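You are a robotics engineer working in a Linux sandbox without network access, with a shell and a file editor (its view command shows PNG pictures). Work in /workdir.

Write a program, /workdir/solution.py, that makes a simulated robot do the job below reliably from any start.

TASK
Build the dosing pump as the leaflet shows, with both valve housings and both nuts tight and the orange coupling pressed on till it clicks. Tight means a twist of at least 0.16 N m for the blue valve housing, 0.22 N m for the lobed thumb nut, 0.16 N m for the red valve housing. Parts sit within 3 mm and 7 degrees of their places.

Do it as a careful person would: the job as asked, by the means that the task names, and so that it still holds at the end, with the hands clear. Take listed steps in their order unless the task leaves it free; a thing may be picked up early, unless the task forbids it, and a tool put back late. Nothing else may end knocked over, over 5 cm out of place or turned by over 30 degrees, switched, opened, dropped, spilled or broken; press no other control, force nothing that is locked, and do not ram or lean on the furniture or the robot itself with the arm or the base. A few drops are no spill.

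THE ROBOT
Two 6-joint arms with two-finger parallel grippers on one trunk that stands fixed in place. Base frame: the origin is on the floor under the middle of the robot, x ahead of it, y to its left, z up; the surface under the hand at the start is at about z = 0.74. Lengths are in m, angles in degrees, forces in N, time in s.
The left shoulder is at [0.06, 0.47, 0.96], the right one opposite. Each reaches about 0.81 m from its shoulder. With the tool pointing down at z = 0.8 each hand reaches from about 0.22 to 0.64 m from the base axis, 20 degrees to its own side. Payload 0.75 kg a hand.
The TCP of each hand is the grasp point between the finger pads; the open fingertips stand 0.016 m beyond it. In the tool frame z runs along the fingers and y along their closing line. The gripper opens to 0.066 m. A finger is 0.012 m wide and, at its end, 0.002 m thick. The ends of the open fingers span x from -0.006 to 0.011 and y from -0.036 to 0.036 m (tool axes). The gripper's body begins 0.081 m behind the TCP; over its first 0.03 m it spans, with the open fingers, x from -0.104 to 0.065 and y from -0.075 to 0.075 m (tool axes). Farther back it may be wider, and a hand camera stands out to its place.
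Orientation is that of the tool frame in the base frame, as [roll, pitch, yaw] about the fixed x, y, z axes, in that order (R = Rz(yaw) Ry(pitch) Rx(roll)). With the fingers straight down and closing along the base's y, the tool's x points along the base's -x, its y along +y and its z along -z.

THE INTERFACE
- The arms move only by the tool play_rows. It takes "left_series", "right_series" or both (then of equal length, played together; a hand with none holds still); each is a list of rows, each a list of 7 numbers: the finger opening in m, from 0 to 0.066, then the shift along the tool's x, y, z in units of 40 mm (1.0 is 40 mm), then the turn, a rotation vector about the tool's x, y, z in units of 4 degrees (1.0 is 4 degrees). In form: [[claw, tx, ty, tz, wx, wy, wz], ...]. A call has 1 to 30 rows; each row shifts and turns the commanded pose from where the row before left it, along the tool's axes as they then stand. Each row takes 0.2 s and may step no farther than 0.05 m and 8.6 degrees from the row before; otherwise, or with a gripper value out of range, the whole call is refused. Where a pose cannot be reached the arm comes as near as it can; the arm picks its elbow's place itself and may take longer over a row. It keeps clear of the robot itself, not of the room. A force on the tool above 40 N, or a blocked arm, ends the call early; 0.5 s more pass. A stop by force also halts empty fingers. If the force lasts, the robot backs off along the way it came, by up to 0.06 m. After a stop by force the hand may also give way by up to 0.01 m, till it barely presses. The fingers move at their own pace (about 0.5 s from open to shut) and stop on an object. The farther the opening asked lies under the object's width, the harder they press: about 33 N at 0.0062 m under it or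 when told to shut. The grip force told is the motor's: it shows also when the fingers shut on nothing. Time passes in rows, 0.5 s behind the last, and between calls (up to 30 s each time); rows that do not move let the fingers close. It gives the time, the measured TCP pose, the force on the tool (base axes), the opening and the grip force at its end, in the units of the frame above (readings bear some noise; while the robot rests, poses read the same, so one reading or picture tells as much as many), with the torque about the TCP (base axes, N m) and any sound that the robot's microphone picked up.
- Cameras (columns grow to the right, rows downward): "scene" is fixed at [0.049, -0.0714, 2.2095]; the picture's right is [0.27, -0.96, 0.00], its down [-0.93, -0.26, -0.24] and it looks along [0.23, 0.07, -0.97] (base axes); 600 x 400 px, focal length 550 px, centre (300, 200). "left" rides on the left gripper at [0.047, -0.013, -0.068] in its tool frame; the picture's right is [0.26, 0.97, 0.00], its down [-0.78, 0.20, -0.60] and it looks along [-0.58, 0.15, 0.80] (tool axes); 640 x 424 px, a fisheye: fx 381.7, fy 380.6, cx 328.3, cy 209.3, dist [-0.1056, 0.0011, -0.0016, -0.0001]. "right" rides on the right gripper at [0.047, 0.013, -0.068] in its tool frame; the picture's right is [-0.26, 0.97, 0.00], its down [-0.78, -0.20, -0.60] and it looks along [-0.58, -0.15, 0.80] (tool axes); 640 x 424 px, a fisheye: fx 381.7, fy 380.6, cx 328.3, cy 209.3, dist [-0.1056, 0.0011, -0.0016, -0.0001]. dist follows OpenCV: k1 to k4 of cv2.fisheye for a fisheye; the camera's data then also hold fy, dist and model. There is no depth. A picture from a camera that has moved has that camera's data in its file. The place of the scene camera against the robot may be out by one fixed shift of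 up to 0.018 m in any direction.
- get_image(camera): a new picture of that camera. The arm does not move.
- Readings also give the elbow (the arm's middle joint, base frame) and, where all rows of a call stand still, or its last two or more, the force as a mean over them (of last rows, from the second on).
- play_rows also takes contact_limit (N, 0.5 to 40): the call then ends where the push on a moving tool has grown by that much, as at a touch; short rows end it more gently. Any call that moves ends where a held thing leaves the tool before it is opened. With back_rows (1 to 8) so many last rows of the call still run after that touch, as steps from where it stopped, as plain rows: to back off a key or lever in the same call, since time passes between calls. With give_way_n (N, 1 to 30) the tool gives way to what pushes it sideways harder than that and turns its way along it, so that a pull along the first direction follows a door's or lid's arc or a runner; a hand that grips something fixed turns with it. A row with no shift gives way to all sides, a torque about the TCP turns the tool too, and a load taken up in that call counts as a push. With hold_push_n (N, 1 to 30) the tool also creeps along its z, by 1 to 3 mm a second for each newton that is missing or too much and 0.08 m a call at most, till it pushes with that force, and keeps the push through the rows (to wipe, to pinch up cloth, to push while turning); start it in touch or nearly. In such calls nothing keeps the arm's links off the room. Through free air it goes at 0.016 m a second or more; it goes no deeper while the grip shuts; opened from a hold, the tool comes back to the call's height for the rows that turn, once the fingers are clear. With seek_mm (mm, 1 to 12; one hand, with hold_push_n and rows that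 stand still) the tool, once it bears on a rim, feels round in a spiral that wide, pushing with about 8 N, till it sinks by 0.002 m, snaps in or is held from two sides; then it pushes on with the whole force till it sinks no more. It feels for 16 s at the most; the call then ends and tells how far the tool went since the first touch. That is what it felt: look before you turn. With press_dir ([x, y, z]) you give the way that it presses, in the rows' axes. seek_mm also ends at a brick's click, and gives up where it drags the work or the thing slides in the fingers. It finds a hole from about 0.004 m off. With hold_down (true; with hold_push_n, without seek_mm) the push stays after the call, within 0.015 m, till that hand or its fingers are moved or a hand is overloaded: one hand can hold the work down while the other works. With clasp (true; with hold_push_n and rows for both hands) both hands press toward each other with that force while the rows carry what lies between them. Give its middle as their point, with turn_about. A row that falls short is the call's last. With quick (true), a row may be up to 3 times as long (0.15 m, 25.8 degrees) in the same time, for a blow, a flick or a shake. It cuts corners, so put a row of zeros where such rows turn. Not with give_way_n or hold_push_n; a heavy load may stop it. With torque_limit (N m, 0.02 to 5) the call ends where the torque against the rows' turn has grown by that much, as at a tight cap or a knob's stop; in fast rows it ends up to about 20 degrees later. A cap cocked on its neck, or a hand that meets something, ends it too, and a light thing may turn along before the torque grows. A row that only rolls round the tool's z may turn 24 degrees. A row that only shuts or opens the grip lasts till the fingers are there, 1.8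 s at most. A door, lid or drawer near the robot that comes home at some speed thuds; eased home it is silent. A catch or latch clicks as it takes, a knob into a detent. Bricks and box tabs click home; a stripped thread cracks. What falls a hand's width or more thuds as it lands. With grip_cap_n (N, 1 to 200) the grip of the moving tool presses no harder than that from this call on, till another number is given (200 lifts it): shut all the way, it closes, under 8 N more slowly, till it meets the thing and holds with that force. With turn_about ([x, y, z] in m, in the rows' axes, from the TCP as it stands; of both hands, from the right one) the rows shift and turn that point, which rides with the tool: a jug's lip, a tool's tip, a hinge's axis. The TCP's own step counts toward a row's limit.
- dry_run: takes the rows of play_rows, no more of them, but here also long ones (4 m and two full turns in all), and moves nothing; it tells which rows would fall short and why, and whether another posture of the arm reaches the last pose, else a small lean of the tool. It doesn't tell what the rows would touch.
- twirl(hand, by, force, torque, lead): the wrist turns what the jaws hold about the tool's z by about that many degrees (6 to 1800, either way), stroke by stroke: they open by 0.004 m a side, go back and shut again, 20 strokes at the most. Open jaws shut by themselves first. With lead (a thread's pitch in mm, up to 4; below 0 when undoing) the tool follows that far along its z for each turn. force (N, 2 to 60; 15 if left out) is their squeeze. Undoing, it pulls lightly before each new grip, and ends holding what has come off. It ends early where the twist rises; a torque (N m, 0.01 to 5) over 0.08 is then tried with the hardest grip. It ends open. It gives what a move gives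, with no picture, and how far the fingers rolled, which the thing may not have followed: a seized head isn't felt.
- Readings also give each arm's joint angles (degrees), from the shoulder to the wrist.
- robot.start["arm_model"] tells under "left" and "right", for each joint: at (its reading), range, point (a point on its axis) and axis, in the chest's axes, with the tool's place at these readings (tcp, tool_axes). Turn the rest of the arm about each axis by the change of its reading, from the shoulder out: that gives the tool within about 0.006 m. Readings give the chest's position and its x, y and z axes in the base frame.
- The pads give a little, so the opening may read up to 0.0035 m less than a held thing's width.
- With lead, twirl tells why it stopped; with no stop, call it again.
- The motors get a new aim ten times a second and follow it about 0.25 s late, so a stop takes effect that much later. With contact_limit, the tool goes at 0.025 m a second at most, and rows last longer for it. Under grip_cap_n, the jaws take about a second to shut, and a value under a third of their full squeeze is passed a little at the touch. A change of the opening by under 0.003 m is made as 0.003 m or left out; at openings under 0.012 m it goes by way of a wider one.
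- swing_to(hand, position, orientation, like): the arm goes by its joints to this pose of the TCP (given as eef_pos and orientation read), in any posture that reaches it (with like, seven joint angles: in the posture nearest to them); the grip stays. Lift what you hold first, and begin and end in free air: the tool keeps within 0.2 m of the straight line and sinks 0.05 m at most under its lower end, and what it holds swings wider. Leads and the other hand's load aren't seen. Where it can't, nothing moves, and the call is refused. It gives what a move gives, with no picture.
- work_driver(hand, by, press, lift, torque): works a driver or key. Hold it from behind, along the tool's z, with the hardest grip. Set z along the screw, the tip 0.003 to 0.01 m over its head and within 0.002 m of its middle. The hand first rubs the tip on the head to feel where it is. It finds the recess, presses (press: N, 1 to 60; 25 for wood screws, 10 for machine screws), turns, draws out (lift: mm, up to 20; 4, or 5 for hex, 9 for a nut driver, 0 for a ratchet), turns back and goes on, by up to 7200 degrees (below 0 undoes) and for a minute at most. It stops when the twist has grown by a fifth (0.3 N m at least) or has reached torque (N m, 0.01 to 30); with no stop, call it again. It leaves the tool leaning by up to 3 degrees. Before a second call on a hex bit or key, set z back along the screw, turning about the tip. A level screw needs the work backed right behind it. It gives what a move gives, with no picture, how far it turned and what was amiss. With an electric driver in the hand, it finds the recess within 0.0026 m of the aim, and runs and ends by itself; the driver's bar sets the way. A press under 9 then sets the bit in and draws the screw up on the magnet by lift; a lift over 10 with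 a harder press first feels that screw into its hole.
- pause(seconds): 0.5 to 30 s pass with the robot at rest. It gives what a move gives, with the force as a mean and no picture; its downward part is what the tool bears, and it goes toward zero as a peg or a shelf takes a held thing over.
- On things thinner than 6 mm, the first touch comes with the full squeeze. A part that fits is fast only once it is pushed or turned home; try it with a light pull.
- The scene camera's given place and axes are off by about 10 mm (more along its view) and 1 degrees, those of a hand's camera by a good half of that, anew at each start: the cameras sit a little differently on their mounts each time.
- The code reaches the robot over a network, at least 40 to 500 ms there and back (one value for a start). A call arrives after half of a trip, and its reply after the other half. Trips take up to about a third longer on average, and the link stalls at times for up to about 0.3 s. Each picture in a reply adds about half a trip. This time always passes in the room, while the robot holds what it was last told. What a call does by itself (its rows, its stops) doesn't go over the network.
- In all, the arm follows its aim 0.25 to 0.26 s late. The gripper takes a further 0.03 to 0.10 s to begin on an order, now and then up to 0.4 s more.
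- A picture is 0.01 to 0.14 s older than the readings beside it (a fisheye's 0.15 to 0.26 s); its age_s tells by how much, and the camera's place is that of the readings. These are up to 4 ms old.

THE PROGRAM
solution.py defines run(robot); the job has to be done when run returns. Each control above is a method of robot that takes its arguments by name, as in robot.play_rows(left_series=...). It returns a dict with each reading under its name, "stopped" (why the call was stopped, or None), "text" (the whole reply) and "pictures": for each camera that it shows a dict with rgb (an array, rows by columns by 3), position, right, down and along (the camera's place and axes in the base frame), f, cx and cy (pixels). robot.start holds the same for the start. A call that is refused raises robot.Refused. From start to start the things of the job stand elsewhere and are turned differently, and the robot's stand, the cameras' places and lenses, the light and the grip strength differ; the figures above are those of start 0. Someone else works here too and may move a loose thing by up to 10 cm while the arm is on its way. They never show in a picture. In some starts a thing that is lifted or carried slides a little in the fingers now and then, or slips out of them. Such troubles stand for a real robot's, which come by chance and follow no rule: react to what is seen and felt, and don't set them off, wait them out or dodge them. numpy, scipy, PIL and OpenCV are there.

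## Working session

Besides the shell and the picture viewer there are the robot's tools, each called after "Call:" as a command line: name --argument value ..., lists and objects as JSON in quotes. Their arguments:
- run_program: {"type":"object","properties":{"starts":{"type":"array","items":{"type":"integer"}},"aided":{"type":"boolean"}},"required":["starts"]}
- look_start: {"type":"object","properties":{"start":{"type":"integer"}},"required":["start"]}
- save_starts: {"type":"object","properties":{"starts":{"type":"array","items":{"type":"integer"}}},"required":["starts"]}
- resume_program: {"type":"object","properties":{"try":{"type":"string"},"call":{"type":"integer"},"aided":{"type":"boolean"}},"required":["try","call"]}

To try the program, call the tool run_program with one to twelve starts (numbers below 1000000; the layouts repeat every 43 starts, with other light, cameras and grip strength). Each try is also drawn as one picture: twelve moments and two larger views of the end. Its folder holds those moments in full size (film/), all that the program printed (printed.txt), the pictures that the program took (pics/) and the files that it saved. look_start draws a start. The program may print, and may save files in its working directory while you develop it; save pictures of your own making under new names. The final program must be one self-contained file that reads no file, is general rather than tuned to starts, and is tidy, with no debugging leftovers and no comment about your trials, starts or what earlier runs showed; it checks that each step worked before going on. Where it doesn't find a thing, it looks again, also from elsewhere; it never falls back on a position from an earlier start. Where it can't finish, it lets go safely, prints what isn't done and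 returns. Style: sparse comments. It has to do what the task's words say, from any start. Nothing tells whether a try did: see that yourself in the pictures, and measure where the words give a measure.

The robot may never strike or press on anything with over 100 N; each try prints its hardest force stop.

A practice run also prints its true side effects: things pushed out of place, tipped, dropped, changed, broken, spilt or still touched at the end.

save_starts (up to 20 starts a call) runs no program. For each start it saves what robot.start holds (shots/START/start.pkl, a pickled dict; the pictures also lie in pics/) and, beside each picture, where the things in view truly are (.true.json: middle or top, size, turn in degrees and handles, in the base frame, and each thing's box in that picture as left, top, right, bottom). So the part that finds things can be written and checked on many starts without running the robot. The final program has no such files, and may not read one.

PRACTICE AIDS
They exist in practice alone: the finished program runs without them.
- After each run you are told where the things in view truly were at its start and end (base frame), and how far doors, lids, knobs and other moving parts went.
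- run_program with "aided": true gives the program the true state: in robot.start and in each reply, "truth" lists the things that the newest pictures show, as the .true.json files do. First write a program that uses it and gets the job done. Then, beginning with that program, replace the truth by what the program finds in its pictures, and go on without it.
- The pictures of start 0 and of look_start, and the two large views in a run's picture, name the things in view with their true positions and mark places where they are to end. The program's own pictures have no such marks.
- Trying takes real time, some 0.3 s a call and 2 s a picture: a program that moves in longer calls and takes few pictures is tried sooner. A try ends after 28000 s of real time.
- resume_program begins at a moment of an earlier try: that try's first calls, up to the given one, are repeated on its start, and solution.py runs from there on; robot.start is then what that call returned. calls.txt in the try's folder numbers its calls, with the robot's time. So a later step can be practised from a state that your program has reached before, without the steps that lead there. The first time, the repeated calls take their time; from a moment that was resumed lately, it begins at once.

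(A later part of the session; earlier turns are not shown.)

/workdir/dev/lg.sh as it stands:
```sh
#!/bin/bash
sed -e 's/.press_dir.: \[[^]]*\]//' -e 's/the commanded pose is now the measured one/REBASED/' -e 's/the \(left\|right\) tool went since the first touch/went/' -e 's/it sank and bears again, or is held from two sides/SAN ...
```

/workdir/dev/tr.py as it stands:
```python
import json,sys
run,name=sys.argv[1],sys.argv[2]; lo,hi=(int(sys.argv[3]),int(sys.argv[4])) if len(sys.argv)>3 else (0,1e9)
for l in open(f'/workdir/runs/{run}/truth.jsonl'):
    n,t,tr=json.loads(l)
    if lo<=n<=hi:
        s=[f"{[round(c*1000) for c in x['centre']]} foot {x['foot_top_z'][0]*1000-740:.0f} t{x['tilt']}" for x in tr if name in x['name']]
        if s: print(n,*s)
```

```bash
cd /workdir; dev/lg.sh 034_start12 200 | sed -n 1,110p
```

```text
   0 START clock 09:20:15
  40 survey 20 [('barrel', np.float64(0.47))]
  40   TRUTH
  40 CHECKPOINT survey t 66.5 clock 09:21:38 cpu 13
  40 MOVE seat left cost 4.6 [-60.  15.   0.] at [590. 194. 750.] to [433.  -2. 773.]
  43   look seat support 0.71 patch 0.94 [-0.6 -0.2]
  47   approach 5 [-0.5  0.5 -0.7  0.2  0.2 -0. ]
  49   shut 22.9 22.4 support 0.60 [0.2 0.2] [ 4.1  0.3 11.7]
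  52   hold 22.9 n 168 support 0.95 -> 0.95 [ 0. -0.  0.] [-0. -0.  0.] est lean 0.2 foot [588.5 194.9 765.8]
  55   hold 22.9 n 168 support 0.79 -> 0.79 [ 0.  0. -0.] [ 0.   0.1 -0. ] est lean 0.8 foot [433.    0.1 793.3]
  55   base support 0.43 n 491 [-4.6 -0.1 -0.5] z -0.5 yaw 0.2
  60   approach True 6 off [-0.7 -0.4  9.3] tilt [0.4 0.4 0. ] F [ 1.3 -1.   6.6] t 99.5
  61   press off [-0.6 -0.4  9.2] tilt [0.4 0.4 0. ] F [ 0.8 -2.8  4.1] t 101.5
  62     >> {'hold_push_n': 4, , 'seek_mm': 3} went: [0.0049, 0.0011, -0.008] | stop3: SANK; REBASED
  62   seek off [4.6 0.3 1.5] tilt [ 0.4 -0.5 -0. ] F [-3.   3.5 -0.4] t 110.6
  63   hold 22.9 n 168 support 0.74 -> 0.74 [-0.  0.  0.] [0.  0.1 0. ] est lean 0.7 foot [431.5  -0.9 773.7]
  68   base support 0.63 n 456 [ 5.2 -0.6  1.7] z 1.2 yaw -0.5
  68   gauge seat support 0.65 [-0.  -0.1 -1.4] z 31.7 own 0.95
  68 RELAY seat left cost 11.3 [-48.   8.   0.] at [336. 145. 750.] to [350.  36. 740.]
  71   look seat support 0.61 patch 0.89 [-0.2 -0. ]
  76   approach 6 [ 0.6  0.1  1.  -0.  -0.   0. ]
  78   shut 23.2 22.5 support 0.69 [ 0.5 -0.3] [ 2.5  0.5 11.2]
  81   hold 23.2 n 182 support 0.86 -> 0.86 [-0. -0.  0.] [ 0.  -0.2  0. ] est lean 0.1 foot [335.1 145.6 765.3]
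  84   hold 23.2 n 182 support 0.86 -> 0.86 [-0.  -0.  -0.1] [-0.  -0.1  0. ] est lean 0.4 foot [351.2  32.8 765.8]
  89   touch off [-1.2  2.  -0.1] tilt [ 0.3  0.3 -0.1] F [-2.6  5.1  4.1] t 135.9
  92 MOVE seat right cost 4.7 [12. 15.  0.] at [349.  38. 750.] to [ 432. -207.  774.]
  97   look seat support 0.51 patch 0.89 [ 0.8 -0.2]
 101   approach 5 [-0.4 -0.  -0.6 -0.2  0.   0. ]
 103   shut 23.2 22.7 support 0.57 [-0.3  1.4] [ 5.8  0.1 12.6]
 105   hold 23.2 n 179 support 0.84 -> 0.84 [-0.1  0.   0. ] [-0.  -0.2  0. ] est lean 0.4 foot [348.8  39.7 763.4]
 108   hold 23.2 n 179 support 0.80 -> 0.80 [-0.1 -0.  -0. ] [-0. -0.  0.] est lean 1.1 foot [ 431.1 -205.   800. ]
 108   base support 0.64 n 792 [-1.   0.9 -0.9] z 0.3 yaw -0.4
 113   approach True 6 off [0.6 0.1 9.9] tilt [-0.1 -0.5  0. ] F [-1.2 -1.7  0.8] t 166.5
 114   press off [1.3 0.4 5.6] tilt [ 0.  -0.7 -0. ] F [-2.6 -3.9  8.6] t 168.5
 115   press off [1.1 0.4 5.6] tilt [ 0.  -0.7 -0. ] F [-2.  -2.2  1.1] t 170.1
 116     >> {'hold_push_n': 4, , 'seek_mm': 3} went: [-0.0004, -0.0005, -0.0067] | stop3: SANK; REBASED
 116   seek off [ 0.6 -0.1 -0.7] tilt [ 0.  -0.4 -0.2] F [ 1.7 -0.2  1.1] t 178.8
 117   hold 23.2 n 179 support 0.73 -> 0.73 [ 0. -0. -0.] [-0.   0.1  0. ] est lean 0.4 foot [ 431.8 -205.4  773. ]
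 122   base support 0.72 n 746 [-0.2  2.1  0.1] z 0.4 yaw -0.2
 122   gauge seat support 0.64 [ 0.6 -0.5 -2. ] z 31.0 own 0.94
 122   TRUTH seat [ -1. 104.] z33 t0; seat [  -1. -100.] z33 t0;
 122 CHECKPOINT seat t 183.1 clock 09:23:52 cpu 20
 122 MOVE ball left cost 3.4 [-36.  15.   0.] at [586. 151. 748.] to [432.   1. 791.]
 127   look ball support 0.64 patch 0.52 [-0.7 -0.7]
 130   approach 4 [ 0.  -0.9 -0.5 -0.3 -0.5 -0.2]
 132   shut 14.7 9.6 support 0.85 [-0.5  0.4] [ 4.1  0.3 10.8]
 134   hold 14.7 n 33 support 0.61 -> 0.61 [-0.1  0.  -0.3] [-0. -0.  0.] est lean 0.1 foot [584.2 151.4 762.9]
 134 TROUBLE the ball sits badly in the fingers
 138   hold 14.7 n 33 support 0.73 -> 0.73 [0.  0.1 0.1] [-0.  0. -0.] est lean 0.4 foot [462.3 220.  766.2]
 144   touch off [0.7 0.  0.6] tilt [ 0.  -0.   0.1] F [-4.2  3.4  3.3] t 208.4
 147 MOVE ball right cost 3.5 [60. 15.  0.] at [332. -11. 748.] to [ 431. -204.  791.]
 152   look ball support 0.79 patch 0.54 [ 1.2 -1.4]
 156   approach 5 [-0.1  0.2 -0.3 -0.3  0.3 -0.1]
 158   shut 14.7 9.7 support 0.94 [-0.5  0.2] [ 3.7  0.3 11.1]
 160   hold 14.7 n 31 support 0.97 -> 0.97 [-0.1  0.1 -0. ] [-0. -0.  0.] est lean 0.4 foot [331.9 -13.8 761.1]
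 163   hold 14.7 n 31 support 0.61 -> 0.77 [ 1.1 -0.3 -0.9] [ 0.  11.5  0.2] est lean 11.3 foot [ 428.  -204.8  810.5]
 163   base support 0.48 n 291 [-0.6  6.  -0.8] z -0.4 yaw 0.2
 171   approach True 9 off [-0.3 -0.8  3.5] tilt [-0.9  1.6  0.6] F [-1.5 -0.6  1.7] t 241.3
 182   approach True 12 off [0.6 0.9 1.1] tilt [-0.2  0.9  0.4] F [ 1.8  0.6 10.6] t 250.4
 186   base support 0.63 n 432 [1.1 0.7 1.1] z 0.7 yaw -0.3
 186   gauge ball support 0.23 [-0.5  0.3  6.2] z 54.3 own 0.99
 186 MOVE ball left cost 3.7 [ 0. 15.  0.] at [463. 220. 748.] to [432.   8. 792.]
 191   look ball support 0.55 patch 0.51 [ 1.  -1.4]
 198   approach 8 [-0.2  0.6 -0.2  0.1 -0.   0.1]
 200   shut 14.7 10.1 support 0.91 [-0.5  1.5] [ 4.2  0.3 11.9]
 203   hold 14.7 n 32 support 0.91 -> 0.91 [-0.1  0.1 -0. ] [-0. -0. -0.] est lean 0.1 foot [461.8 220.2 766.5]
 206   hold 14.7 n 32 support 0.71 -> 0.71 [-0.1  0.1 -0.2] [-0. -0.  0.] est lean 0.7 foot [430.3   9.7 808. ]
 206   base support 0.58 n 343 [-0.8 -8.8 -0.6] z 0.1 yaw -0.5
 209   hold 14.7 n 32 support 0.71 -> 0.71 [ 0.   0.2 -0. ] [-0.  0.  0.] est lean 0.4 foot [433.1   0.1 808.8]
 212   approach True 4 off [-0.  -0.1  5.7] tilt [ 0.2  0.1 -0.1] F [ 2.2 -1.6  2. ] t 279.9
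 216   approach True 5 off [-0.4  0.7 -2. ] tilt [0.2 0.1 0.2] F [ 0.3 -0.8  2.7] t 283.3
 221   base support 0.63 n 436 [ 0.  -0.4  0.4] z 0.5 yaw -0.6
 221   gauge ball support 0.80 [-0.   0.2  0.9] z 49.0 own 0.86
 221   TRUTH seat [ -1. 106.] z33 t0; ball [ -7. -65.] z24 t68; seat [ -1. -98.] z33 t0; ball [ -1. 106.] z43 t121;
 221 CHECKPOINT ball t 287.5 clock 09:25:37 cpu 25
 221 MOVE cage right cost 6.3 [84.  0.  0.] at [236. -23. 752.] to [ 430. -206.  790.]
 226   look cage support 0.53 patch 0.93 [0.1 0.5]
 231   approach 6 [ 0.6  1.2  0.6 -0.  -0.2 -0.3]
 233   shut 23.4 16.4 support 0.31 [ 0.4 -0.1] [ 3.6  0.3 11.3]
 236   hold 23.4 n 128 support 0.94 -> 0.94 [-0.1  0.  -0. ] [-0.  -0.1  0. ] est lean 0.1 foot [237.3 -22.1 767.6]
 239   hold 23.4 n 128 support 0.88 -> 0.88 [-0.  -0.   0.3] [-0.   0.1  0. ] est lean 1.3 foot [ 433.9 -203.2  823. ]
 239   base support 0.74 n 1172 [ 0.3 -0.1 -0.3] z 0.2 yaw -0.4
 244   approach True 6 off [-1.  -0.6 16.8] tilt [-0.  -0.1  0.1] F [-0.5 -0.8  1.7] t 315.6
 247   approach True 4 off [-0.5 -0.1  6.4] tilt [-0.2  0.1  0.1] F [-1.7 -0.6  1.5] t 318.0
 248   press off [ 0.7  0.5 -0.6] tilt [-0.1  0.   0.2] F [-2.5 -4.1 10.9] t 319.9
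 249   hold 23.4 n 128 support 0.91 -> 0.91 [-0.  -0.   0.1] [0.  0.1 0. ] est lean 0.2 foot [ 431.8 -205.6  789.3]
 253   base support 0.72 n 1083 [0.2 0.1 0.7] z 0.9 yaw -0.4
 253   gauge cage support 0.85 [-0.8  0.8  1.8] z 51.1 own 0.90
 253 MOVE cage left cost 8.0 [-48.   8.   0.] at [315. 192. 752.] to [432.  -2. 790.]
 258   look cage support 0.68 patch 0.95 [ 0.2 -0.9]
 265   approach 8 [-0.3  0.6 -0.7  0.2  0.2 -0.1]
 267   shut 23.4 15.8 support 0.52 [-0.3  0.6] [ 5.7  0.3 12.5]
 269   hold 23.4 n 148 support 0.92 -> 0.92 [-0.2 -0.   0.1] [ 0.  -0.3 -0. ] est lean 0.1 foot [314.3 192.7 762.1]
 272   hold 23.4 n 148 support 0.89 -> 0.89 [ 0.  -0.   0.1] [-0.  0.  0.] est lean 0.9 foot [432.    0.1 816.1]
 272   base support 0.63 n 338 [-1.2  0.3 -0.9] z 0.1 yaw -0.8
 275   approach True 4 off [-0.1  0.6 18.1] tilt [ 0.6 -0.  -0.1] F [ 1.6 -2.   1.5] t 346.6
 281   approach True 7 off [ 0.4 -0.1  2.2] tilt [0.  0.1 0.1] F [0.8 1.2 1.3] t 351.4
 282   press off [ 1.6 -2.4  1.1] tilt [-0.5 -0.3  0.1] F [-0.8 -0.2  5.7] t 352.8
 283   hold 23.4 n 148 support 0.37 -> 0.90 [ 1.6  0.  -0.3] [-0.  5.  0.] est lean 4.5 foot [432.8  -2.1 790.2]
 288   base support 0.63 n 337 [ 0.5 -0.9  0.4] z 0.5 yaw -1.2
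 288   gauge cage support 0.83 [-0.8  0.5  3.5] z 52.8 own 0.94
 288   TRUTH seat [ -1. 107.] z33 t0; ball [ -7. -64.] z24 t68; cage [ -1. 106.] z50 t0; seat [ -1. -97.] z33 t0; ball [ -1. 107.] z43 t121; cage [ -1. -96.] z50 t0;
 288 CHECKPOINT cage t 358.5 clock 09:26:53 cpu 28
 288 MOVE blue left cost 7.3 [-24.  22.   0.] at [542. 333. 765.] to [433.  -2. 776.]
 291   look blue support 0.74 patch 0.94 [-0.5  0.1]
 296   approach 6 [-0.6 -0.3 -0.1 -0.2  0.1 -0.2]
 298   shut 40.9 22.8 support 0.74 [ 0.6 -0.8] [ 2.3  0.4 11.6]
 301   hold 40.8 n 288 support 0.99 -> 0.99 [-0.2  0.   0.1] [-0.  -0.3  0. ] est lean 0.4 foot [541.9 333.1 765.8]
 304   hold 40.8 n 288 support 0.96 -> 0.96 [0. 0. 0.] [-0.  0.  0.] est lean 1.6 foot [438.1   2.8 826.2]
 304   base support 0.72 n 629 [ 1.2  0.8 -0.7] z -0.2 yaw -0.4
```

```bash
cd /workdir; cat dev/mont.py; cd runs/034_start12; python3 ../../dev/mont.py 2 1.3 n o_0055_seat.jpg o_0163_ball.jpg o_0186_done.jpg o_0206_ball.jpg o_0209_ball.jpg 2>&1 | tail -1; ls o_02*
```

```text
import sys,glob
from PIL import Image, ImageDraw
def mont(files,out,cols=3,scale=1.0,rot=False):
    ims=[Image.open(f).convert('RGB') for f in files]
    if rot: ims=[i.rotate(180) for i in ims]
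    ims=[i.resize((int(i.width*scale),int(i.height*scale)),Image.LANCZOS) for i in ims]
    w=max(i.width for i in ims);h=max(i.height for i in ims)
    W=Image.new('RGB',(w*cols,h*((len(ims)+cols-1)//cols)))
    for k,(m,f) in enumerate(zip(ims,files)):
        ImageDraw.Draw(m).text((3,3),f.split('/')[-1],fill=(255,255,0))
        W.paste(m,(k%cols*w,k//cols*h))
    W.save(out)
if __name__=='__main__':
    mont(sys.argv[4:],'/tmp/a.png',int(sys.argv[1]),float(sys.argv[2]),sys.argv[3]=='r')
FileNotFoundError: [Errno 2] No such file or directory: 'o_0206_ball.jpg'
o_0200_shut.jpg
o_0209_ball.jpg
o_0221_done.jpg
o_0233_shut.jpg
o_0239_cage.jpg
o_0249_in.jpg
o_0253_done.jpg
o_0267_shut.jpg
o_0272_cage.jpg
o_0283_in.jpg
o_0283_slid.jpg
o_0288_done.jpg
o_0298_shut.jpg
```

```bash
cd /workdir/runs/034_start12; python3 ../../dev/mont.py 2 1.3 n o_0055_seat.jpg o_0163_ball.jpg o_0186_done.jpg o_0209_ball.jpg
```

```text
(no output)
```

View /tmp/a.png

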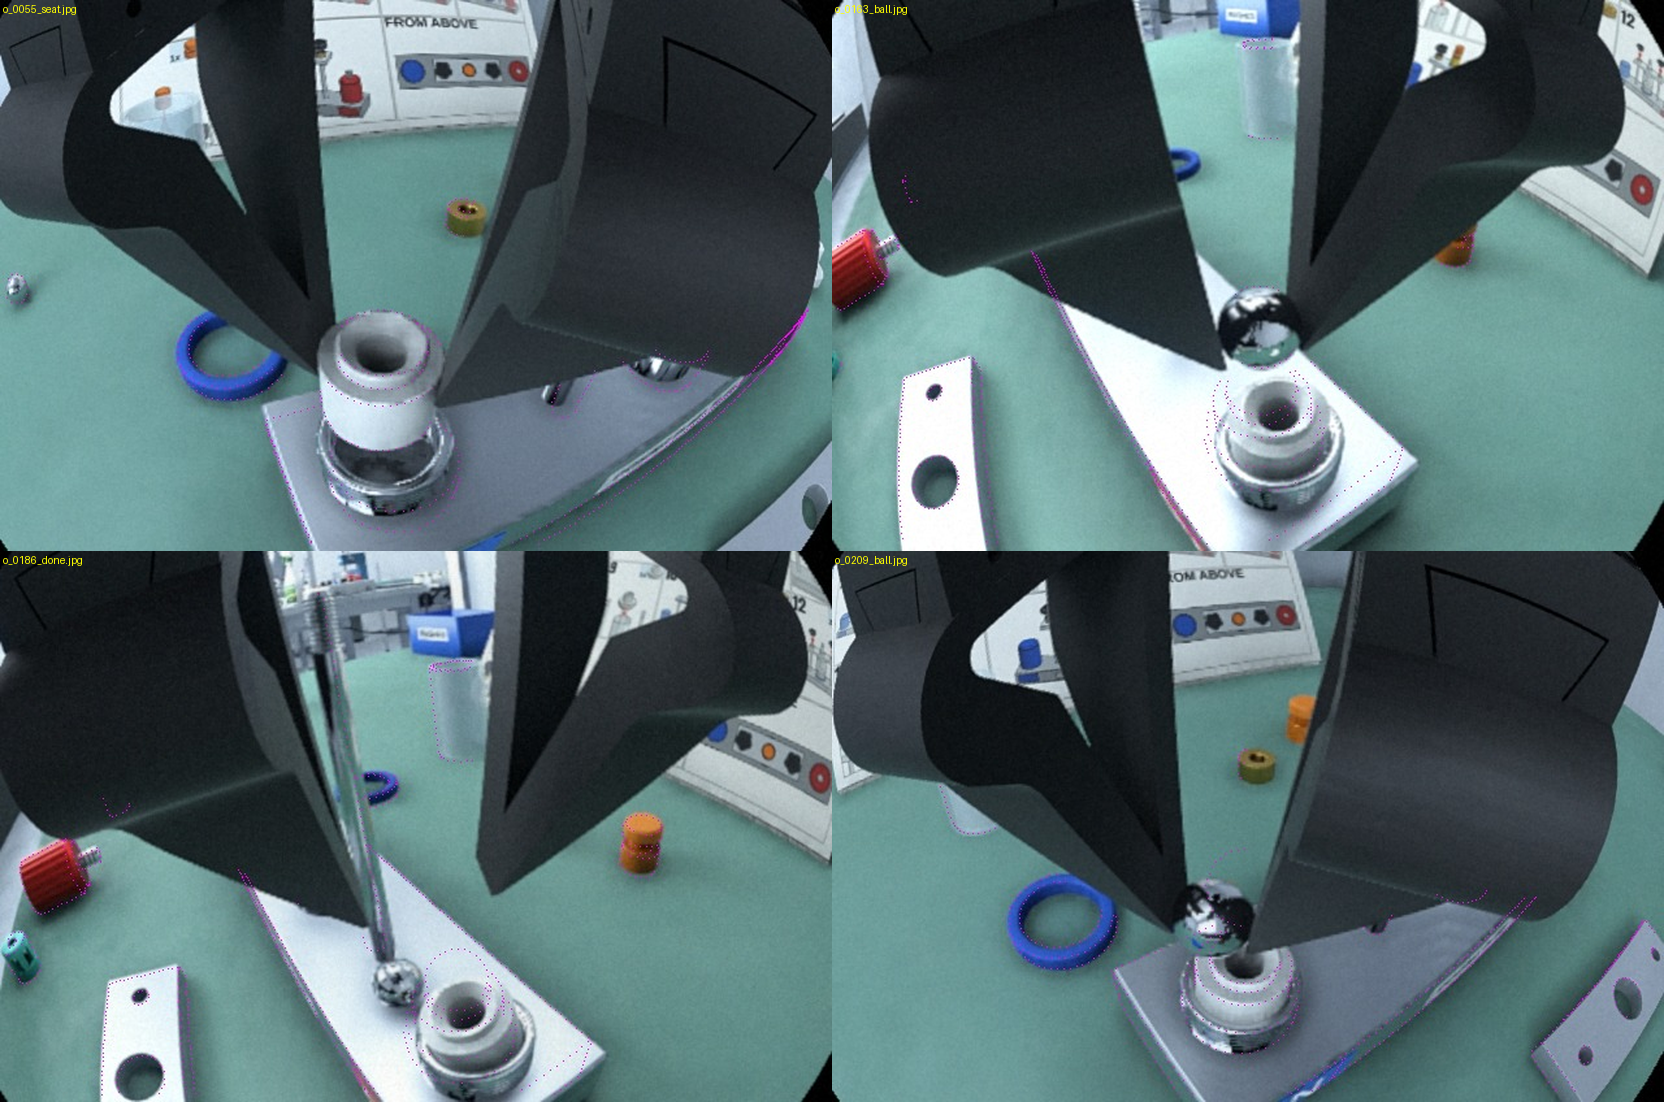

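```bash
cd /workdir; grep -c "left the tool" runs/034*/log.txt; dev/lg.sh 034_start1 200 | sed -n 168,215p; python3 dev/tr.py 034_start1 "red valve" 480 600
```

```text
runs/034_start1/log.txt:1
runs/034_start10/log.txt:0
runs/034_start11/log.txt:0
runs/034_start12/log.txt:0
runs/034_start2/log.txt:0
runs/034_start3/log.txt:0
runs/034_start4/log.txt:0
runs/034_start5/log.txt:0
runs/034_start6/log.txt:0
runs/034_start7/log.txt:0
runs/034_start8/log.txt:0
runs/034_start9/log.txt:0
 480   tighten 35.2 [-6.2  3.1  2.8] [ 0.14 -0.08  0.18] 41.0
 481   tighten 37.5 [-2.3  1.7  3.9] [ 0.3  -0.08  0.42] 40.8
 482   tighten 39.2 [-10.7   4.7   3.1] [ 0.12 -0.33  0.58] 40.8
 484   tight True after 1116
 487   base support 0.80 n 861 [-0.1 -0.9  0.6] z 1.1 yaw -0.2
 487   gauge blue support 0.73 [-0.2  0.4  1. ] z 30.0 own 0.98
 487   TRUTH seat [   7. -107.] z33 t0; ball [ 8. 97.] z45 t24; cage [ 8. 97.] z50 t0; seat [ 8. 97.] z33 t0; ball [   7. -107.] z46 t14; cage [   7. -108.] z50 t0; blue [ 8. 97.] z29 t0;
 487 CHECKPOINT blue t 606.5 clock 09:32:30 cpu 31
 487 RELAY red left cost 16.6 [-72.34 -29.  ] at [369. 277. 761.] to [254.  60. 740.]
 490   look red support 0.61 patch 0.68 [-0.2  0.1]
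 497   approach 8 [-0.5  0.2 -0.7  0.1  0.3 -0.3]
 499   shut 41.4 22.3 support 0.51 [-0.  -0.2] [5.1 0.4 9.6]
 501     >> {} stop1: the held thing left the tool; REBASED
 502 TROUBLE the red housing is not in the fingers
 510   found red 1 [360. 303. 761.] score 0.71 False
 510 RELAY red left cost 16.6 [-70.37 -29.  ] at [369. 283. 761.] to [254.  60. 740.]
 513   look red support 0.82 patch 0.70 [-0.4 -0.3]
 518   approach 6 [-0.  -0.  -0.   0.1  0.1  0.1]
 520   shut 40.8 22.9 support 0.67 [0.6 0.5] [5.7 0.4 8. ]
 523   hold 40.8 n 302 support 0.93 -> 0.93 [-0. -0. -0.] [ 0.  -0.  -0.1] est lean 90.5 foot [356.1 315.9 785.7]
 526   hold 40.8 n 302 support 0.88 -> 0.88 [ 0.   0.  -0.1] [-0.  -0.1  0. ] est lean 0.9 foot [256.5  60.2 766.9]
 531   touch off [ 0.5 -1.8  1.4] tilt [-0.2 -0.  -0. ] F [ 0.5 -0.4  0.5] t 653.5
 533     >> {} heard: thud
 534     >> {} heard: thud
 535 MOVE red right cost 8.4 [84. 15.  0.] at [255.  58. 774.] to [523. -97. 776.]
 540   look red support 0.09 patch 0.23 [0.6 0.9]
 540 TROUBLE the red housing is no longer there
 665 TROUBLE no red housing is to be seen
540 [262, 54, 34] foot -740 t0
554 [262, 54, 34] foot -740 t0
557 [262, 54, 34] foot -740 t0
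560 [262, 54, 34] foot -740 t0
569 [262, 54, 34] foot -740 t0
572 [262, 54, 34] foot -740 t0
578 [262, 54, 34] foot -740 t0
583 [262, 54, 34] foot -740 t0
586 [262, 54, 34] foot -740 t0
589 [262, 54, 34] foot -740 t0
```

```bash
cd /workdir; dev/lg.sh 034_start7 200 | sed -n 1,50p; python3 dev/tr.py 034_start7 "valve seat" 0 130
```

```text
   0 START clock 09:20:49
  40 survey 20 [('piston', np.float64(0.44)), ('ball', np.float64(0.44))]
  40   TRUTH
  40 CHECKPOINT survey t 65.3 clock 09:22:32 cpu 14
  40 MOVE seat left cost 5.0 [-120.   15.    0.] at [322. 422. 750.] to [486.  98. 773.]
  43   look seat support 0.55 patch 0.89 [-1.  -1.3]
  47   approach 5 [-0.4  0.5 -0.1 -0.1  0.3 -0.1]
  49   shut 23.2 21.9 support 0.60 [ 0.3 -1.1] [ 3.7  0.5 12.1]
  51   hold 23.1 n 167 support 0.90 -> 0.90 [ 0.   0.2 -0. ] [ 0. -0. -0.] est lean 0.1 foot [320.3 420.1 761.3]
  54   hold 23.1 n 167 support 0.70 -> 0.70 [0.1 0.3 0.1] [-0.   0.2  0. ] est lean 1.5 foot [486.5 103.7 788.9]
  54   base support 0.63 n 690 [-0.6 -0.2  0.3] z 0.3 yaw -0.3
  61   approach True 8 off [ 0.3 -0.7  9.9] tilt [ 0.2  0.2 -0.1] F [ 1.  -0.9  2.2] t 99.1
  62   press off [ 1.3 -0.2 -0.4] tilt [0.2 0.2 0.2] F [-1.8  1.7  4.5] t 101.1
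  63   hold 23.1 n 167 support 0.61 -> 0.61 [ 0.   0.2 -0. ] [ 0.   0.2 -0. ] est lean 0.4 foot [486.7  97.9 773.2]
  68   base support 0.63 n 744 [ 0.9 -0.5  0.7] z 1.0 yaw -0.5
  68   gauge seat support 0.61 [0.  0.1 1.3] z 34.4 own 0.96
  68 MOVE seat right cost 5.7 [-12.  22.   0.] at [400.  29. 750.] to [ 485. -107.  774.]
  73   look seat support 0.69 patch 0.89 [ 1.8 -0.5]
  78   approach 6 [-0.3  0.6  0.2 -0.4  0.2  0.3]
  80   shut 23.1 22.1 support 0.58 [0.9 0.6] [ 3.1  0.5 10.2]
  82   hold 23.1 n 175 support 0.86 -> 0.86 [0.  0.5 0. ] [ 0.   0.1 -0. ] est lean 0.4 foot [402.1  27.1 763.3]
  82 TROUBLE the seat sits badly in the fingers
  86   hold 23.1 n 175 support 0.73 -> 0.73 [0.  0.5 0.1] [ 0.   0.2 -0. ] est lean 0.6 foot [249.1  66.4 763.1]
  91   touch off [-0.3 -0.5  0.5] tilt [ 0.1 -0.2  0.2] F [-3.3 -7.4  2.3] t 135.2
  93     >> {} heard: thud, thud
  95 MOVE seat right cost 4.8 [144.  15.   0.] at [246.  68. 750.] to [ 485. -107.  774.]
  98   look seat support 0.03 patch -0.10 [-1.7  1.6]
  98 TROUBLE the seat is no longer there
 106   found seat 2 [422. 702. 750.] score 0.50 False
 106 RELAY seat left cost 11.1 [24.  8.  0.] at [421. 706. 750.] to [318. -60. 740.]
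 109   look seat support 0.06 patch -0.02 [-0.7 -0.9]
 109 TROUBLE the seat is no longer there
 118   found seat 3 [249. 464. 750.] score 0.50 False
 118 RELAY seat left cost 11.8 [-120.    8.    0.] at [247. 466. 750.] to [318. -60. 740.]
 121   look seat support 0.16 patch 0.03 [-1.  -0.2]
 121 TROUBLE the seat is no longer there
 244 TROUBLE no seat is to be seen
4 [314, 424, 750] foot 0 t0 [395, 33, 750] foot 0 t0
6 [314, 424, 750] foot 0 t0 [395, 33, 750] foot 0 t0
8 [314, 424, 750] foot 0 t0 [395, 33, 750] foot 0 t0
10 [314, 424, 750] foot 0 t0 [395, 33, 750] foot 0 t0
12 [314, 424, 750] foot 0 t0 [395, 33, 750] foot 0 t0
14 [314, 424, 750] foot 0 t0 [395, 33, 750] foot 0 t0
16 [314, 424, 750] foot 0 t0 [395, 33, 750] foot 0 t0
18 [314, 424, 750] foot 0 t0 [395, 33, 750] foot 0 t0
20 [314, 424, 750] foot 0 t0 [395, 33, 750] foot 0 t0
23 [314, 424, 750] foot 0 t0 [395, 33, 750] foot 0 t0
25 [314, 424, 750] foot 0 t0 [395, 33, 750] foot 0 t0
27 [314, 424, 750] foot 0 t0 [395, 33, 750] foot 0 t0
29 [314, 424, 750] foot 0 t0 [395, 33, 750] foot 0 t0
31 [314, 424, 750] foot 0 t0 [395, 33, 750] foot 0 t0
33 [314, 424, 750] foot 0 t0 [395, 33, 750] foot 0 t0
35 [314, 424, 750] foot 0 t0 [395, 33, 750] foot 0 t0
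37 [314, 424, 750] foot 0 t0 [395, 33, 750] foot 0 t0
39 [314, 424, 750] foot 0 t0 [395, 33, 750] foot 0 t0
43 [314, 424, 750] foot 0 t0 [395, 33, 750] foot 0 t0
49 [314, 423, 750] foot 0 t0 [395, 33, 750] foot 0 t0
51 [313, 424, 772] foot 22 t0 [395, 33, 750] foot 0 t0
54 [479, 108, 800] foot 49 t1 [395, 33, 750] foot 0 t0
63 [480, 102, 784] foot 34 t0 [395, 33, 750] foot 0 t0
68 [480, 102, 783] foot 33 t0 [395, 33, 750] foot 0 t0
73 [480, 102, 783] foot 33 t0 [395, 33, 750] foot 0 t0
80 [480, 102, 783] foot 33 t0 [395, 33, 750] foot 0 t0
82 [480, 102, 783] foot 33 t0 [394, 32, 773] foot 23 t0
86 [480, 102, 783] foot 33 t0 [245, 68, 773] foot 22 t1
98 [480, 102, 783] foot 33 t0 [479, 46, 12] foot -742 t90
103 [480, 102, 783] foot 33 t0 [479, 46, 12] foot -742 t90
106 [480, 102, 783] foot 33 t0 [479, 46, 12] foot -742 t90
109 [480, 102, 783] foot 33 t0 [479, 46, 12] foot -742 t90
112 [480, 102, 783] foot 33 t0 [479, 46, 12] foot -742 t90
115 [480, 102, 783] foot 33 t0 [479, 46, 12] foot -742 t90
118 [480, 102, 783] foot 33 t0 [479, 46, 12] foot -742 t90
121 [480, 102, 783] foot 33 t0 [479, 46, 12] foot -742 t90
124 [480, 102, 783] foot 33 t0 [479, 46, 12] foot -742 t90
127 [480, 102, 783] foot 33 t0 [479, 46, 12] foot -742 t90
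130 [480, 102, 783] foot 33 t0 [479, 46, 12] foot -742 t90
```

```bash
cd /workdir/runs; ls 034_start1/o_05* 034_start7/o_00*; ls 034_start1/film | head -20; ls ../shots/1/pics ../shots/7/pics
```

```text
034_start1/o_0502_lost.jpg
034_start1/o_0510_for.jpg
034_start1/o_0520_shut.jpg
034_start1/o_0540_gone.jpg
034_start1/o_0545_for.jpg
034_start1/o_0548_for.jpg
034_start1/o_0551_for.jpg
034_start1/o_0554_for.jpg
034_start1/o_0557_for.jpg
034_start1/o_0560_for.jpg
034_start1/o_0563_for.jpg
034_start1/o_0566_for.jpg
034_start1/o_0569_for.jpg
034_start1/o_0572_for.jpg
034_start1/o_0575_for.jpg
034_start1/o_0578_for.jpg
034_start1/o_0583_for.jpg
034_start1/o_0586_for.jpg
034_start1/o_0589_for.jpg
034_start1/o_0592_for.jpg
034_start1/o_0595_for.jpg
034_start1/o_0598_for.jpg
034_start7/o_0049_shut.jpg
034_start7/o_0054_seat.jpg
034_start7/o_0063_in.jpg
034_start7/o_0068_done.jpg
034_start7/o_0080_shut.jpg
034_start7/o_0098_gone.jpg
00_0s.png
01_42s.png
02_68s.png
03_109s.png
04_151s.png
05_191s.png
06_273s.png
07_339s.png
08_472s.png
09_648s.png
10_722s.png
11_816s.png
../shots/1/pics:
000_left.json
000_left.png
000_left.true.json
000_right.json
000_right.png
000_right.true.json
000_scene.json
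000_scene.png
000_scene.true.json

../shots/7/pics:
000_left.json
000_left.png
000_left.true.json
000_right.json
000_right.png
000_right.true.json
000_scene.json
000_scene.png
000_scene.true.json
```

```bash
cd /workdir; python3 dev/mont.py 3 1.0 n shots/1/pics/000_scene.png shots/7/pics/000_scene.png shots/5/pics/000_scene.png runs/034_start1/o_0540_gone.jpg runs/034_start7/o_0098_gone.jpg runs/034_start1/film/09_648s.png
```

```text
(no output)
```

View /tmp/a.png

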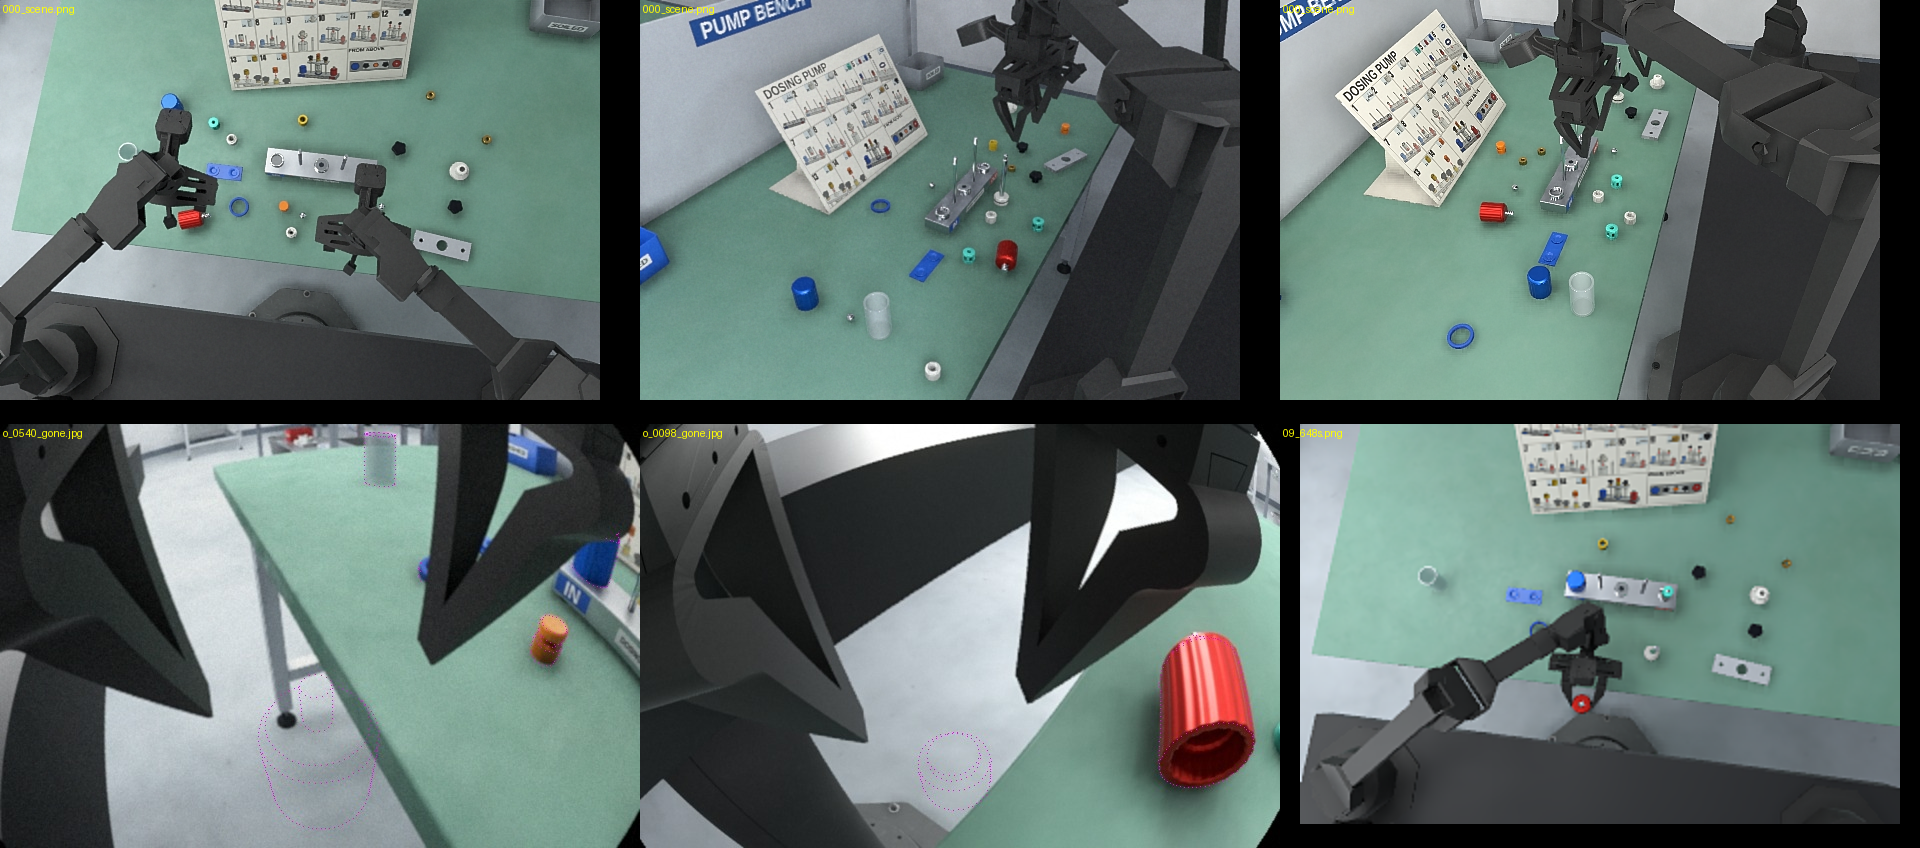

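```bash
cd /workdir; dev/lg.sh 034_start4 190 | grep -n "TROUBLE" ; dev/lg.sh 034_start4 190 | awk '$1>=812 && $1<=900' | grep -v "tighten"
```

```text
11:  90 TROUBLE the seat sits badly in the fingers
65: 224 TROUBLE the ball sits badly in the fingers
73: 252 TROUBLE the ball sits badly in the fingers
81: 280 TROUBLE the ball sits badly in the fingers
319: 830 TROUBLE the base is not where it was
330: 861 TROUBLE the base is not where it was
417:1061 TROUBLE the nut has come off
451:1124 TROUBLE the nut does not go in
456:1141 TROUBLE the nut is no longer there
487:1186 TROUBLE the nut does not go in
492:1201 TROUBLE the nut is no longer there
 812   base support 0.69 n 799 [-1.5  1.5  1.2] z 1.3 yaw -0.4
 812   gauge gland support 0.56 [-0.7 -0.2  0.4] z 102.9 own 0.90
 812   TRUTH seat [  1. 103.] z33 t0; ball [  1. 103.] z47 t5; cage [   0. -101.] z50 t0; seat [   0. -101.] z33 t0; ball [   0. -101.] z46 t14; cage [  2. 102.] z50 t0; seal [ 0. -0.] z28 t
 812 CHECKPOINT gland t 1074.7 clock 09:44:19 cpu 56
 812 MOVE yoke right cost 10.0 [246.12  29.  ] at [ 315. -339.  745.] to [479.  -1. 859.]
 815   look yoke support 0.91 patch 0.87 [ 0.3 -0.9]
 819   approach 5 [-0.1 -0.5 -0.3 -0.2 -0.   0. ]
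 821   shut 41.4 33.4 support 0.62 [-0.  -0.4] [ 6.4  0.5 20.5]
 823   hold 41.4 n 343 support 0.96 -> 0.96 [-0.   0.9  0.1] [-0.  -0.1  0. ] est lean 0.7 foot [ 314.9 -342.1  761.6]
 827   hold 41.4 n 343 support 0.70 -> 0.90 [0.  1.  2.4] [ 0.  -0.4  0.3] est lean 0.7 foot [476.1   1.  917.9]
 827   base support 0.00 n 0 [ 0.   0.  -1.3] z 0.0 yaw -0.4
 830   base support 0.21 n 258 [ 0.6 -2.1 -1.1] z 0.2 yaw -1.2
 830 TROUBLE the base is not where it was
 834   hold 41.4 n 343 support 0.91 -> 0.91 [-0.1  1.   0.2] [-0.   0.   0.1] est lean 0.2 foot [319.2  79.  765.3]
 838   touch off [-0.4 -1.1  0.5] tilt [-0.2  0.2  0.2] F [-2.9 -4.7  1.7] t 1109.2
 841 MOVE yoke right cost 8.0 [90.15 29.  ] at [318.  75. 745.] to [479.  -1. 859.]
 844   look yoke support 0.75 patch 0.83 [0.5 2.5]
 850   approach 7 [-0.1 -0.7  0.2 -0.3  0.1  0. ]
 852   shut 41.4 33.2 support 0.55 [1.  0.5] [ 9.6  0.5 18.5]
 855   hold 41.4 n 355 support 0.97 -> 0.97 [-0.1  0.8  0.1] [-0.  -0.5  0. ] est lean 0.1 foot [319.2  75.6 763. ]
 858   hold 41.4 n 355 support 0.99 -> 0.99 [-0.   0.8  0. ] [-0.  0.  0.] est lean 0.7 foot [479.1   1.6 927.8]
 858   base support 0.00 n 0 [ 0.   0.  -1.3] z 0.0 yaw -0.4
 861   base support 0.18 n 179 [ 0.6 -2.2 -1.4] z -0.1 yaw -1.2
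 861 TROUBLE the base is not where it was
 865   hold 41.4 n 355 support 0.99 -> 0.99 [-0.   0.8  0. ] [-0.  -0.1  0. ] est lean 0.6 foot [323.2  75.8 762.4]
 870   touch off [-1.1  0.1  0.1] tilt [ 0.2 -0.1 -0.1] F [ 0.6 -0.6  2.7] t 1138.5
 874 MOVE yoke left cost 8.5 [-90.06 -22.  ] at [317.  76. 745.] to [479.  -1. 859.]
 879   look yoke support 0.84 patch 0.78 [1.1 0.5]
 884   approach 6 [ 0.1  1.7 -0.   0.2  0.1  0. ]
 886   shut 41.4 33.1 support 0.53 [-0.1  0.8] [ 1.3  0.5 19.3]
 889   hold 41.4 n 356 support 0.99 -> 0.99 [ 0.1  0.6 -0. ] [ 0.  0. -0.] est lean 0.7 foot [317.1  79.7 763.6]
 893   hold 41.4 n 356 support 0.92 -> 0.92 [ 0.   0.6 -0.2] [ 0.   0.1 -0. ] est lean 0.7 foot [478.1   0.7 934.7]
 893   base support 0.00 n 0 [ 0.   0.  -1.3] z 0.0 yaw -0.4
 896   base support 0.76 n 362 [-0.1  0.3 -1.2] z 0.2 yaw -0.2
 899   hold 41.4 n 356 support 0.94 -> 0.94 [ 0.   0.6 -0. ] [ 0.  0. -0.] est lean 0.3 foot [478.1  -1.4 930.2]
```

```bash
cd /workdir; dev/lg.sh 034_start4 170 | awk '$1>=1025 && $1<=1200' | grep -v "tighten\|look \|shut " | head -70;  python3 dev/tr.py 034_start4 "thumb nut" 1030 1110
```

```text
1025   base support 0.75 n 498 [-0.   0.3  0.4] z 0.6 yaw 0.3
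1030   approach 5 [-0.1  0.2  4.1  0.1  0.1  0.4]
1032   stroke 130 [ -8.9 -10.8   0. ] [ 0.52 -0.12  0.08] 32.7
1036   base support 0.74 n 464 [ 0.2 -0.1 -0.2] z 0.4 yaw 0.3
1038   approach 3 [ 1.   1.2  4.8  0.2 -0.2 -0.3]
1040   stroke 130 [ -9.9 -11.1   0.9] [ 0.43 -0.09  0.05] 32.4
1044   base support 0.74 n 496 [ 0.1  0.2 -0. ] z 0.4 yaw 0.1
1044   approach 1 [-0.7  0.   2.   0.   0.5  0.1]
1046   stroke 130 [-3.9 -5.4 -0.5] [ 0.47 -0.12  0.04] 32.4
1050   base support 0.71 n 498 [ 0.  -0.2 -0. ] z 0.3 yaw 0.3
1050   approach 1 [ 1.1 -0.5  2.6 -0.3  0.6  0. ]
1052   stroke 130 [-3.4 -4.2 -0.4] [0.37 0.03 0.04] 32.7
1056   base support 0.75 n 494 [-0.4  0.2  0.2] z 0.6 yaw 0.2
1060   approach 3 [  1.6   1.6 -10.1  -0.5   0.6   0.2]
1061 TROUBLE the nut has come off
1064 MOVE nut right cost 5.1 [-60.  22.   0.] at [ 332. -223.  752.] to [478. -52. 887.]
1072   approach 6 [-0.3 -1.  -0.3 -0.5  0.1 -0.2]
1077   hold 32.7 n 97 support 0.94 -> 0.94 [-0. -0.  0.] [-0.  -0.1  0. ] est lean 0.4 foot [ 333.2 -224.4  765. ]
1080   hold 32.7 n 97 support 0.69 -> 0.69 [ 0.  0. -0.] [ 0.  -0.1 -0. ] est lean 0.4 foot [479.2 -50.4 906.7]
1080   base support 0.57 n 186 [ 0.8  0.  -0.3] z 0.3 yaw -0.5
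1081   approach False 2 off [ 0.   0.3 20.1] tilt [ 0.8 -0.3  0.3] F [ 0.6 -0.5 14.1] t 1428.0
1082   press off [-0.2 -0.4 20.3] tilt [ 0.2 -0.3  0.6] F [-6.8 -4.4  0.1] t 1430.7
1083     >> {'hold_push_n': 4, , 'seek_mm': 3} went: [-0.0009, 0.0005, -0.0001]
1083   seek off [-1.   0.3 20. ] tilt [ 0.3 -0.4 -0.3] F [6.  1.6 7. ] t 1448.1
1084   press off [-2.6  1.  20.2] tilt [ 0.1 -0.2 -0.3] F [ 2.  -1.1  4.1] t 1450.7
1085     >> {'hold_push_n': 4, , 'seek_mm': 3} went: [-0.0021, 0.0008, -0.0001]
1085   seek off [-5.   2.  19.9] tilt [ 0.1  0.1 -0.8] F [ 3.6  1.1 12.5] t 1467.8
1088   hold 32.7 n 97 support 0.80 -> 0.80 [ 0.  -0.  -0.1] [ 0.   0.2 -0. ] est lean 0.2 foot [472.7 -46.9 919.9]
1088   base support 0.52 n 135 [0.  1.1 0.4] z 0.7 yaw -0.5
1096     >> {} stop1: the force on the tool passed its limit at 42 N (the readings are from after the stop); REBASED
1096   approach False 8 off [-2.8  4.8 10.2] tilt [ 1.1 -0.5 -0.1] F [-4.2 -4.2  2.7] t 1477.8
1097   press off [-2.5  5.  10.4] tilt [ 1.2 -0.6 -0.2] F [0.3 1.1 3.7] t 1479.8
1098     >> {'hold_push_n': 4, , 'seek_mm': 3} went: [0.0029, -0.012, -0.0003]
1098   seek off [ 0.7 -6.4 10.1] tilt [ 2.5 -1.1  0.4] F [7.8 8.9 9.2] t 1490.2
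1101   hold 32.4 n 97 support 0.14 -> 0.14 [ 0.  -0.   0.1] [-0.  -0.2  0. ] est lean 1.9 foot [481.9 -60.5 905.7]
1101   base support 0.63 n 242 [ 0.3  0.1 -0.5] z 0.3 yaw -0.7
1108   approach False 8 off [ 1.1 -2.7  7. ] tilt [ 0.7 -1.2 -0.9] F [ -8.6 -18.1  12.4] t 1498.4
1109   press off [ 1.  -2.3  7.1] tilt [ 0.3 -1.2 -0.9] F [ -9.5 -17.3   4.2] t 1500.2
1110     >> {'hold_push_n': 4, , 'seek_mm': 3} went: [-0.0003, -0.0123, -0.0003]
1110   seek off [  0.4 -14.3   6.9] tilt [ 1.9 -0.9  0.5] F [8.  8.  8.3] t 1513.6
1113   hold 30.8 n 97 support 0.12 -> 0.30 [ 0.7 -0.2  3.1] [-0.  -1.6 -0. ] est lean 2.7 foot [481.5 -66.  901.3]
1113   base support 0.55 n 255 [ 0.2 -0.6 -0.2] z 0.1 yaw -0.7
1119   approach False 7 off [ 0.4 -0.6  5.1] tilt [ 1.8 -2.  -0.8] F [-6.4 -5.6 -0.4] t 1521.2
1120   press off [ 0.9 -0.2  4.7] tilt [ 2.  -2.1 -0.9] F [-4.9 -5.5  9.8] t 1522.8
1121     >> {'hold_push_n': 4, , 'seek_mm': 3} went: [0.0062, -0.0107, -0.001]
1121   seek off [  6.9 -10.7   3.8] tilt [ 2.2 -2.1 -0.4] F [ 2.6 -1.4 13.7] t 1532.0
1124 TROUBLE the nut does not go in
1128   hold 30.8 n 97 support 0.11 -> 0.11 [0.  0.1 0. ] [0. 0. 0.] est lean 0.4 foot [ 376.3 -146.9  766.8]
1135   touch off [0.9 0.6 1.2] tilt [ 0.3 -0.3  0.1] F [0.2 0.2 1.7] t 1547.6
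1138 MOVE nut right cost 4.9 [48. 15.  0.] at [ 375. -147.  752.] to [478. -51. 886.]
1141 TROUBLE the nut is no longer there
1144   found nut 1 [ 351. -181.  752.] score 0.79 False
1144 MOVE nut right cost 4.9 [12. 15.  0.] at [ 351. -181.  752.] to [478. -51. 886.]
1152   approach 6 [ 0.7  0.4  1.4  0.  -0.  -0.1]
1156   hold 33.6 n 92 support 0.84 -> 0.84 [ 0.1  0.  -0. ] [-0.  0.  0.] est lean 0.3 foot [ 352.  -180.7  763.3]
1159   hold 33.6 n 92 support 0.74 -> 0.74 [0.1 0.  0.1] [-0.  0.  0.] est lean 0.3 foot [479.4 -49.9 906.7]
1159   base support 0.64 n 327 [ 0.1 -0.5  0.3] z 0.3 yaw -0.7
1160   approach False 2 off [ 0.3  1.5 19.8] tilt [ 0.8 -0.3  0.3] F [-4.3 -4.2 10.4] t 1572.1
1161   press off [ 0.4  1.5 20. ] tilt [ 0.6 -0.3  0.3] F [-4.6 -3.8  7.2] t 1574.7
1162     >> {'hold_push_n': 4, , 'seek_mm': 3} went: [-0.0065, 0.0075, -0.002]
1162   seek off [-6.2  9.  18. ] tilt [ 0.4 -0.3 -0. ] F [-7.6 -4.7  2. ] t 1591.5
1164   hold 33.4 n 92 support 0.34 -> 0.51 [-1.1  1.1 -3. ] [ 0.1  0.1 -0.1] est lean 0.5 foot [473.2 -42.6 918. ]
1164   base support 0.60 n 285 [ 0.1  0.4 -0.2] z 0.2 yaw -0.7
1166   approach False 3 off [ 0.6  2.7 24.4] tilt [ 1.2 -0.7  0.2] F [ 1.7  1.8 19.4] t 1595.4
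1167   press off [ 0.6  1.1 24.1] tilt [ 0.5 -0.  -0.1] F [-6.7 -4.1  3. ] t 1598.4
1168     >> {'hold_push_n': 4, , 'seek_mm': 3} went: [0.0045, -0.0072, -0.0017]
1168   seek off [ 4.9 -6.3 22.1] tilt [ 0.5  0.8 -0. ] F [-3.8  2.3  5.4] t 1609.2
1171   hold 33.4 n 92 support 0.58 -> 0.58 [0.5 0.  0.9] [-0.  0.  0.] est lean 0.7 foot [488.8 -61.7 922.5]
1171   base support 0.62 n 254 [-0.9  1.   0.6] z 0.8 yaw -0.6
1173   approach False 3 off [ 2.8 -2.9 20.7] tilt [ 0.4 -0.2  0.1] F [9.  5.6 5.2] t 1613.0
1036 [331, -221, 752] foot 0 t0
1044 [331, -221, 752] foot 0 t0
1050 [331, -221, 752] foot 0 t0
1056 [331, -221, 752] foot 0 t0
1067 [331, -221, 752] foot 0 t0
1074 [333, -219, 752] foot 0 t2
1077 [333, -220, 777] foot 25 t2
1080 [478, -49, 919] foot 166 t2
1088 [471, -45, 932] foot 180 t2
1101 [480, -59, 928] foot 175 t1
```

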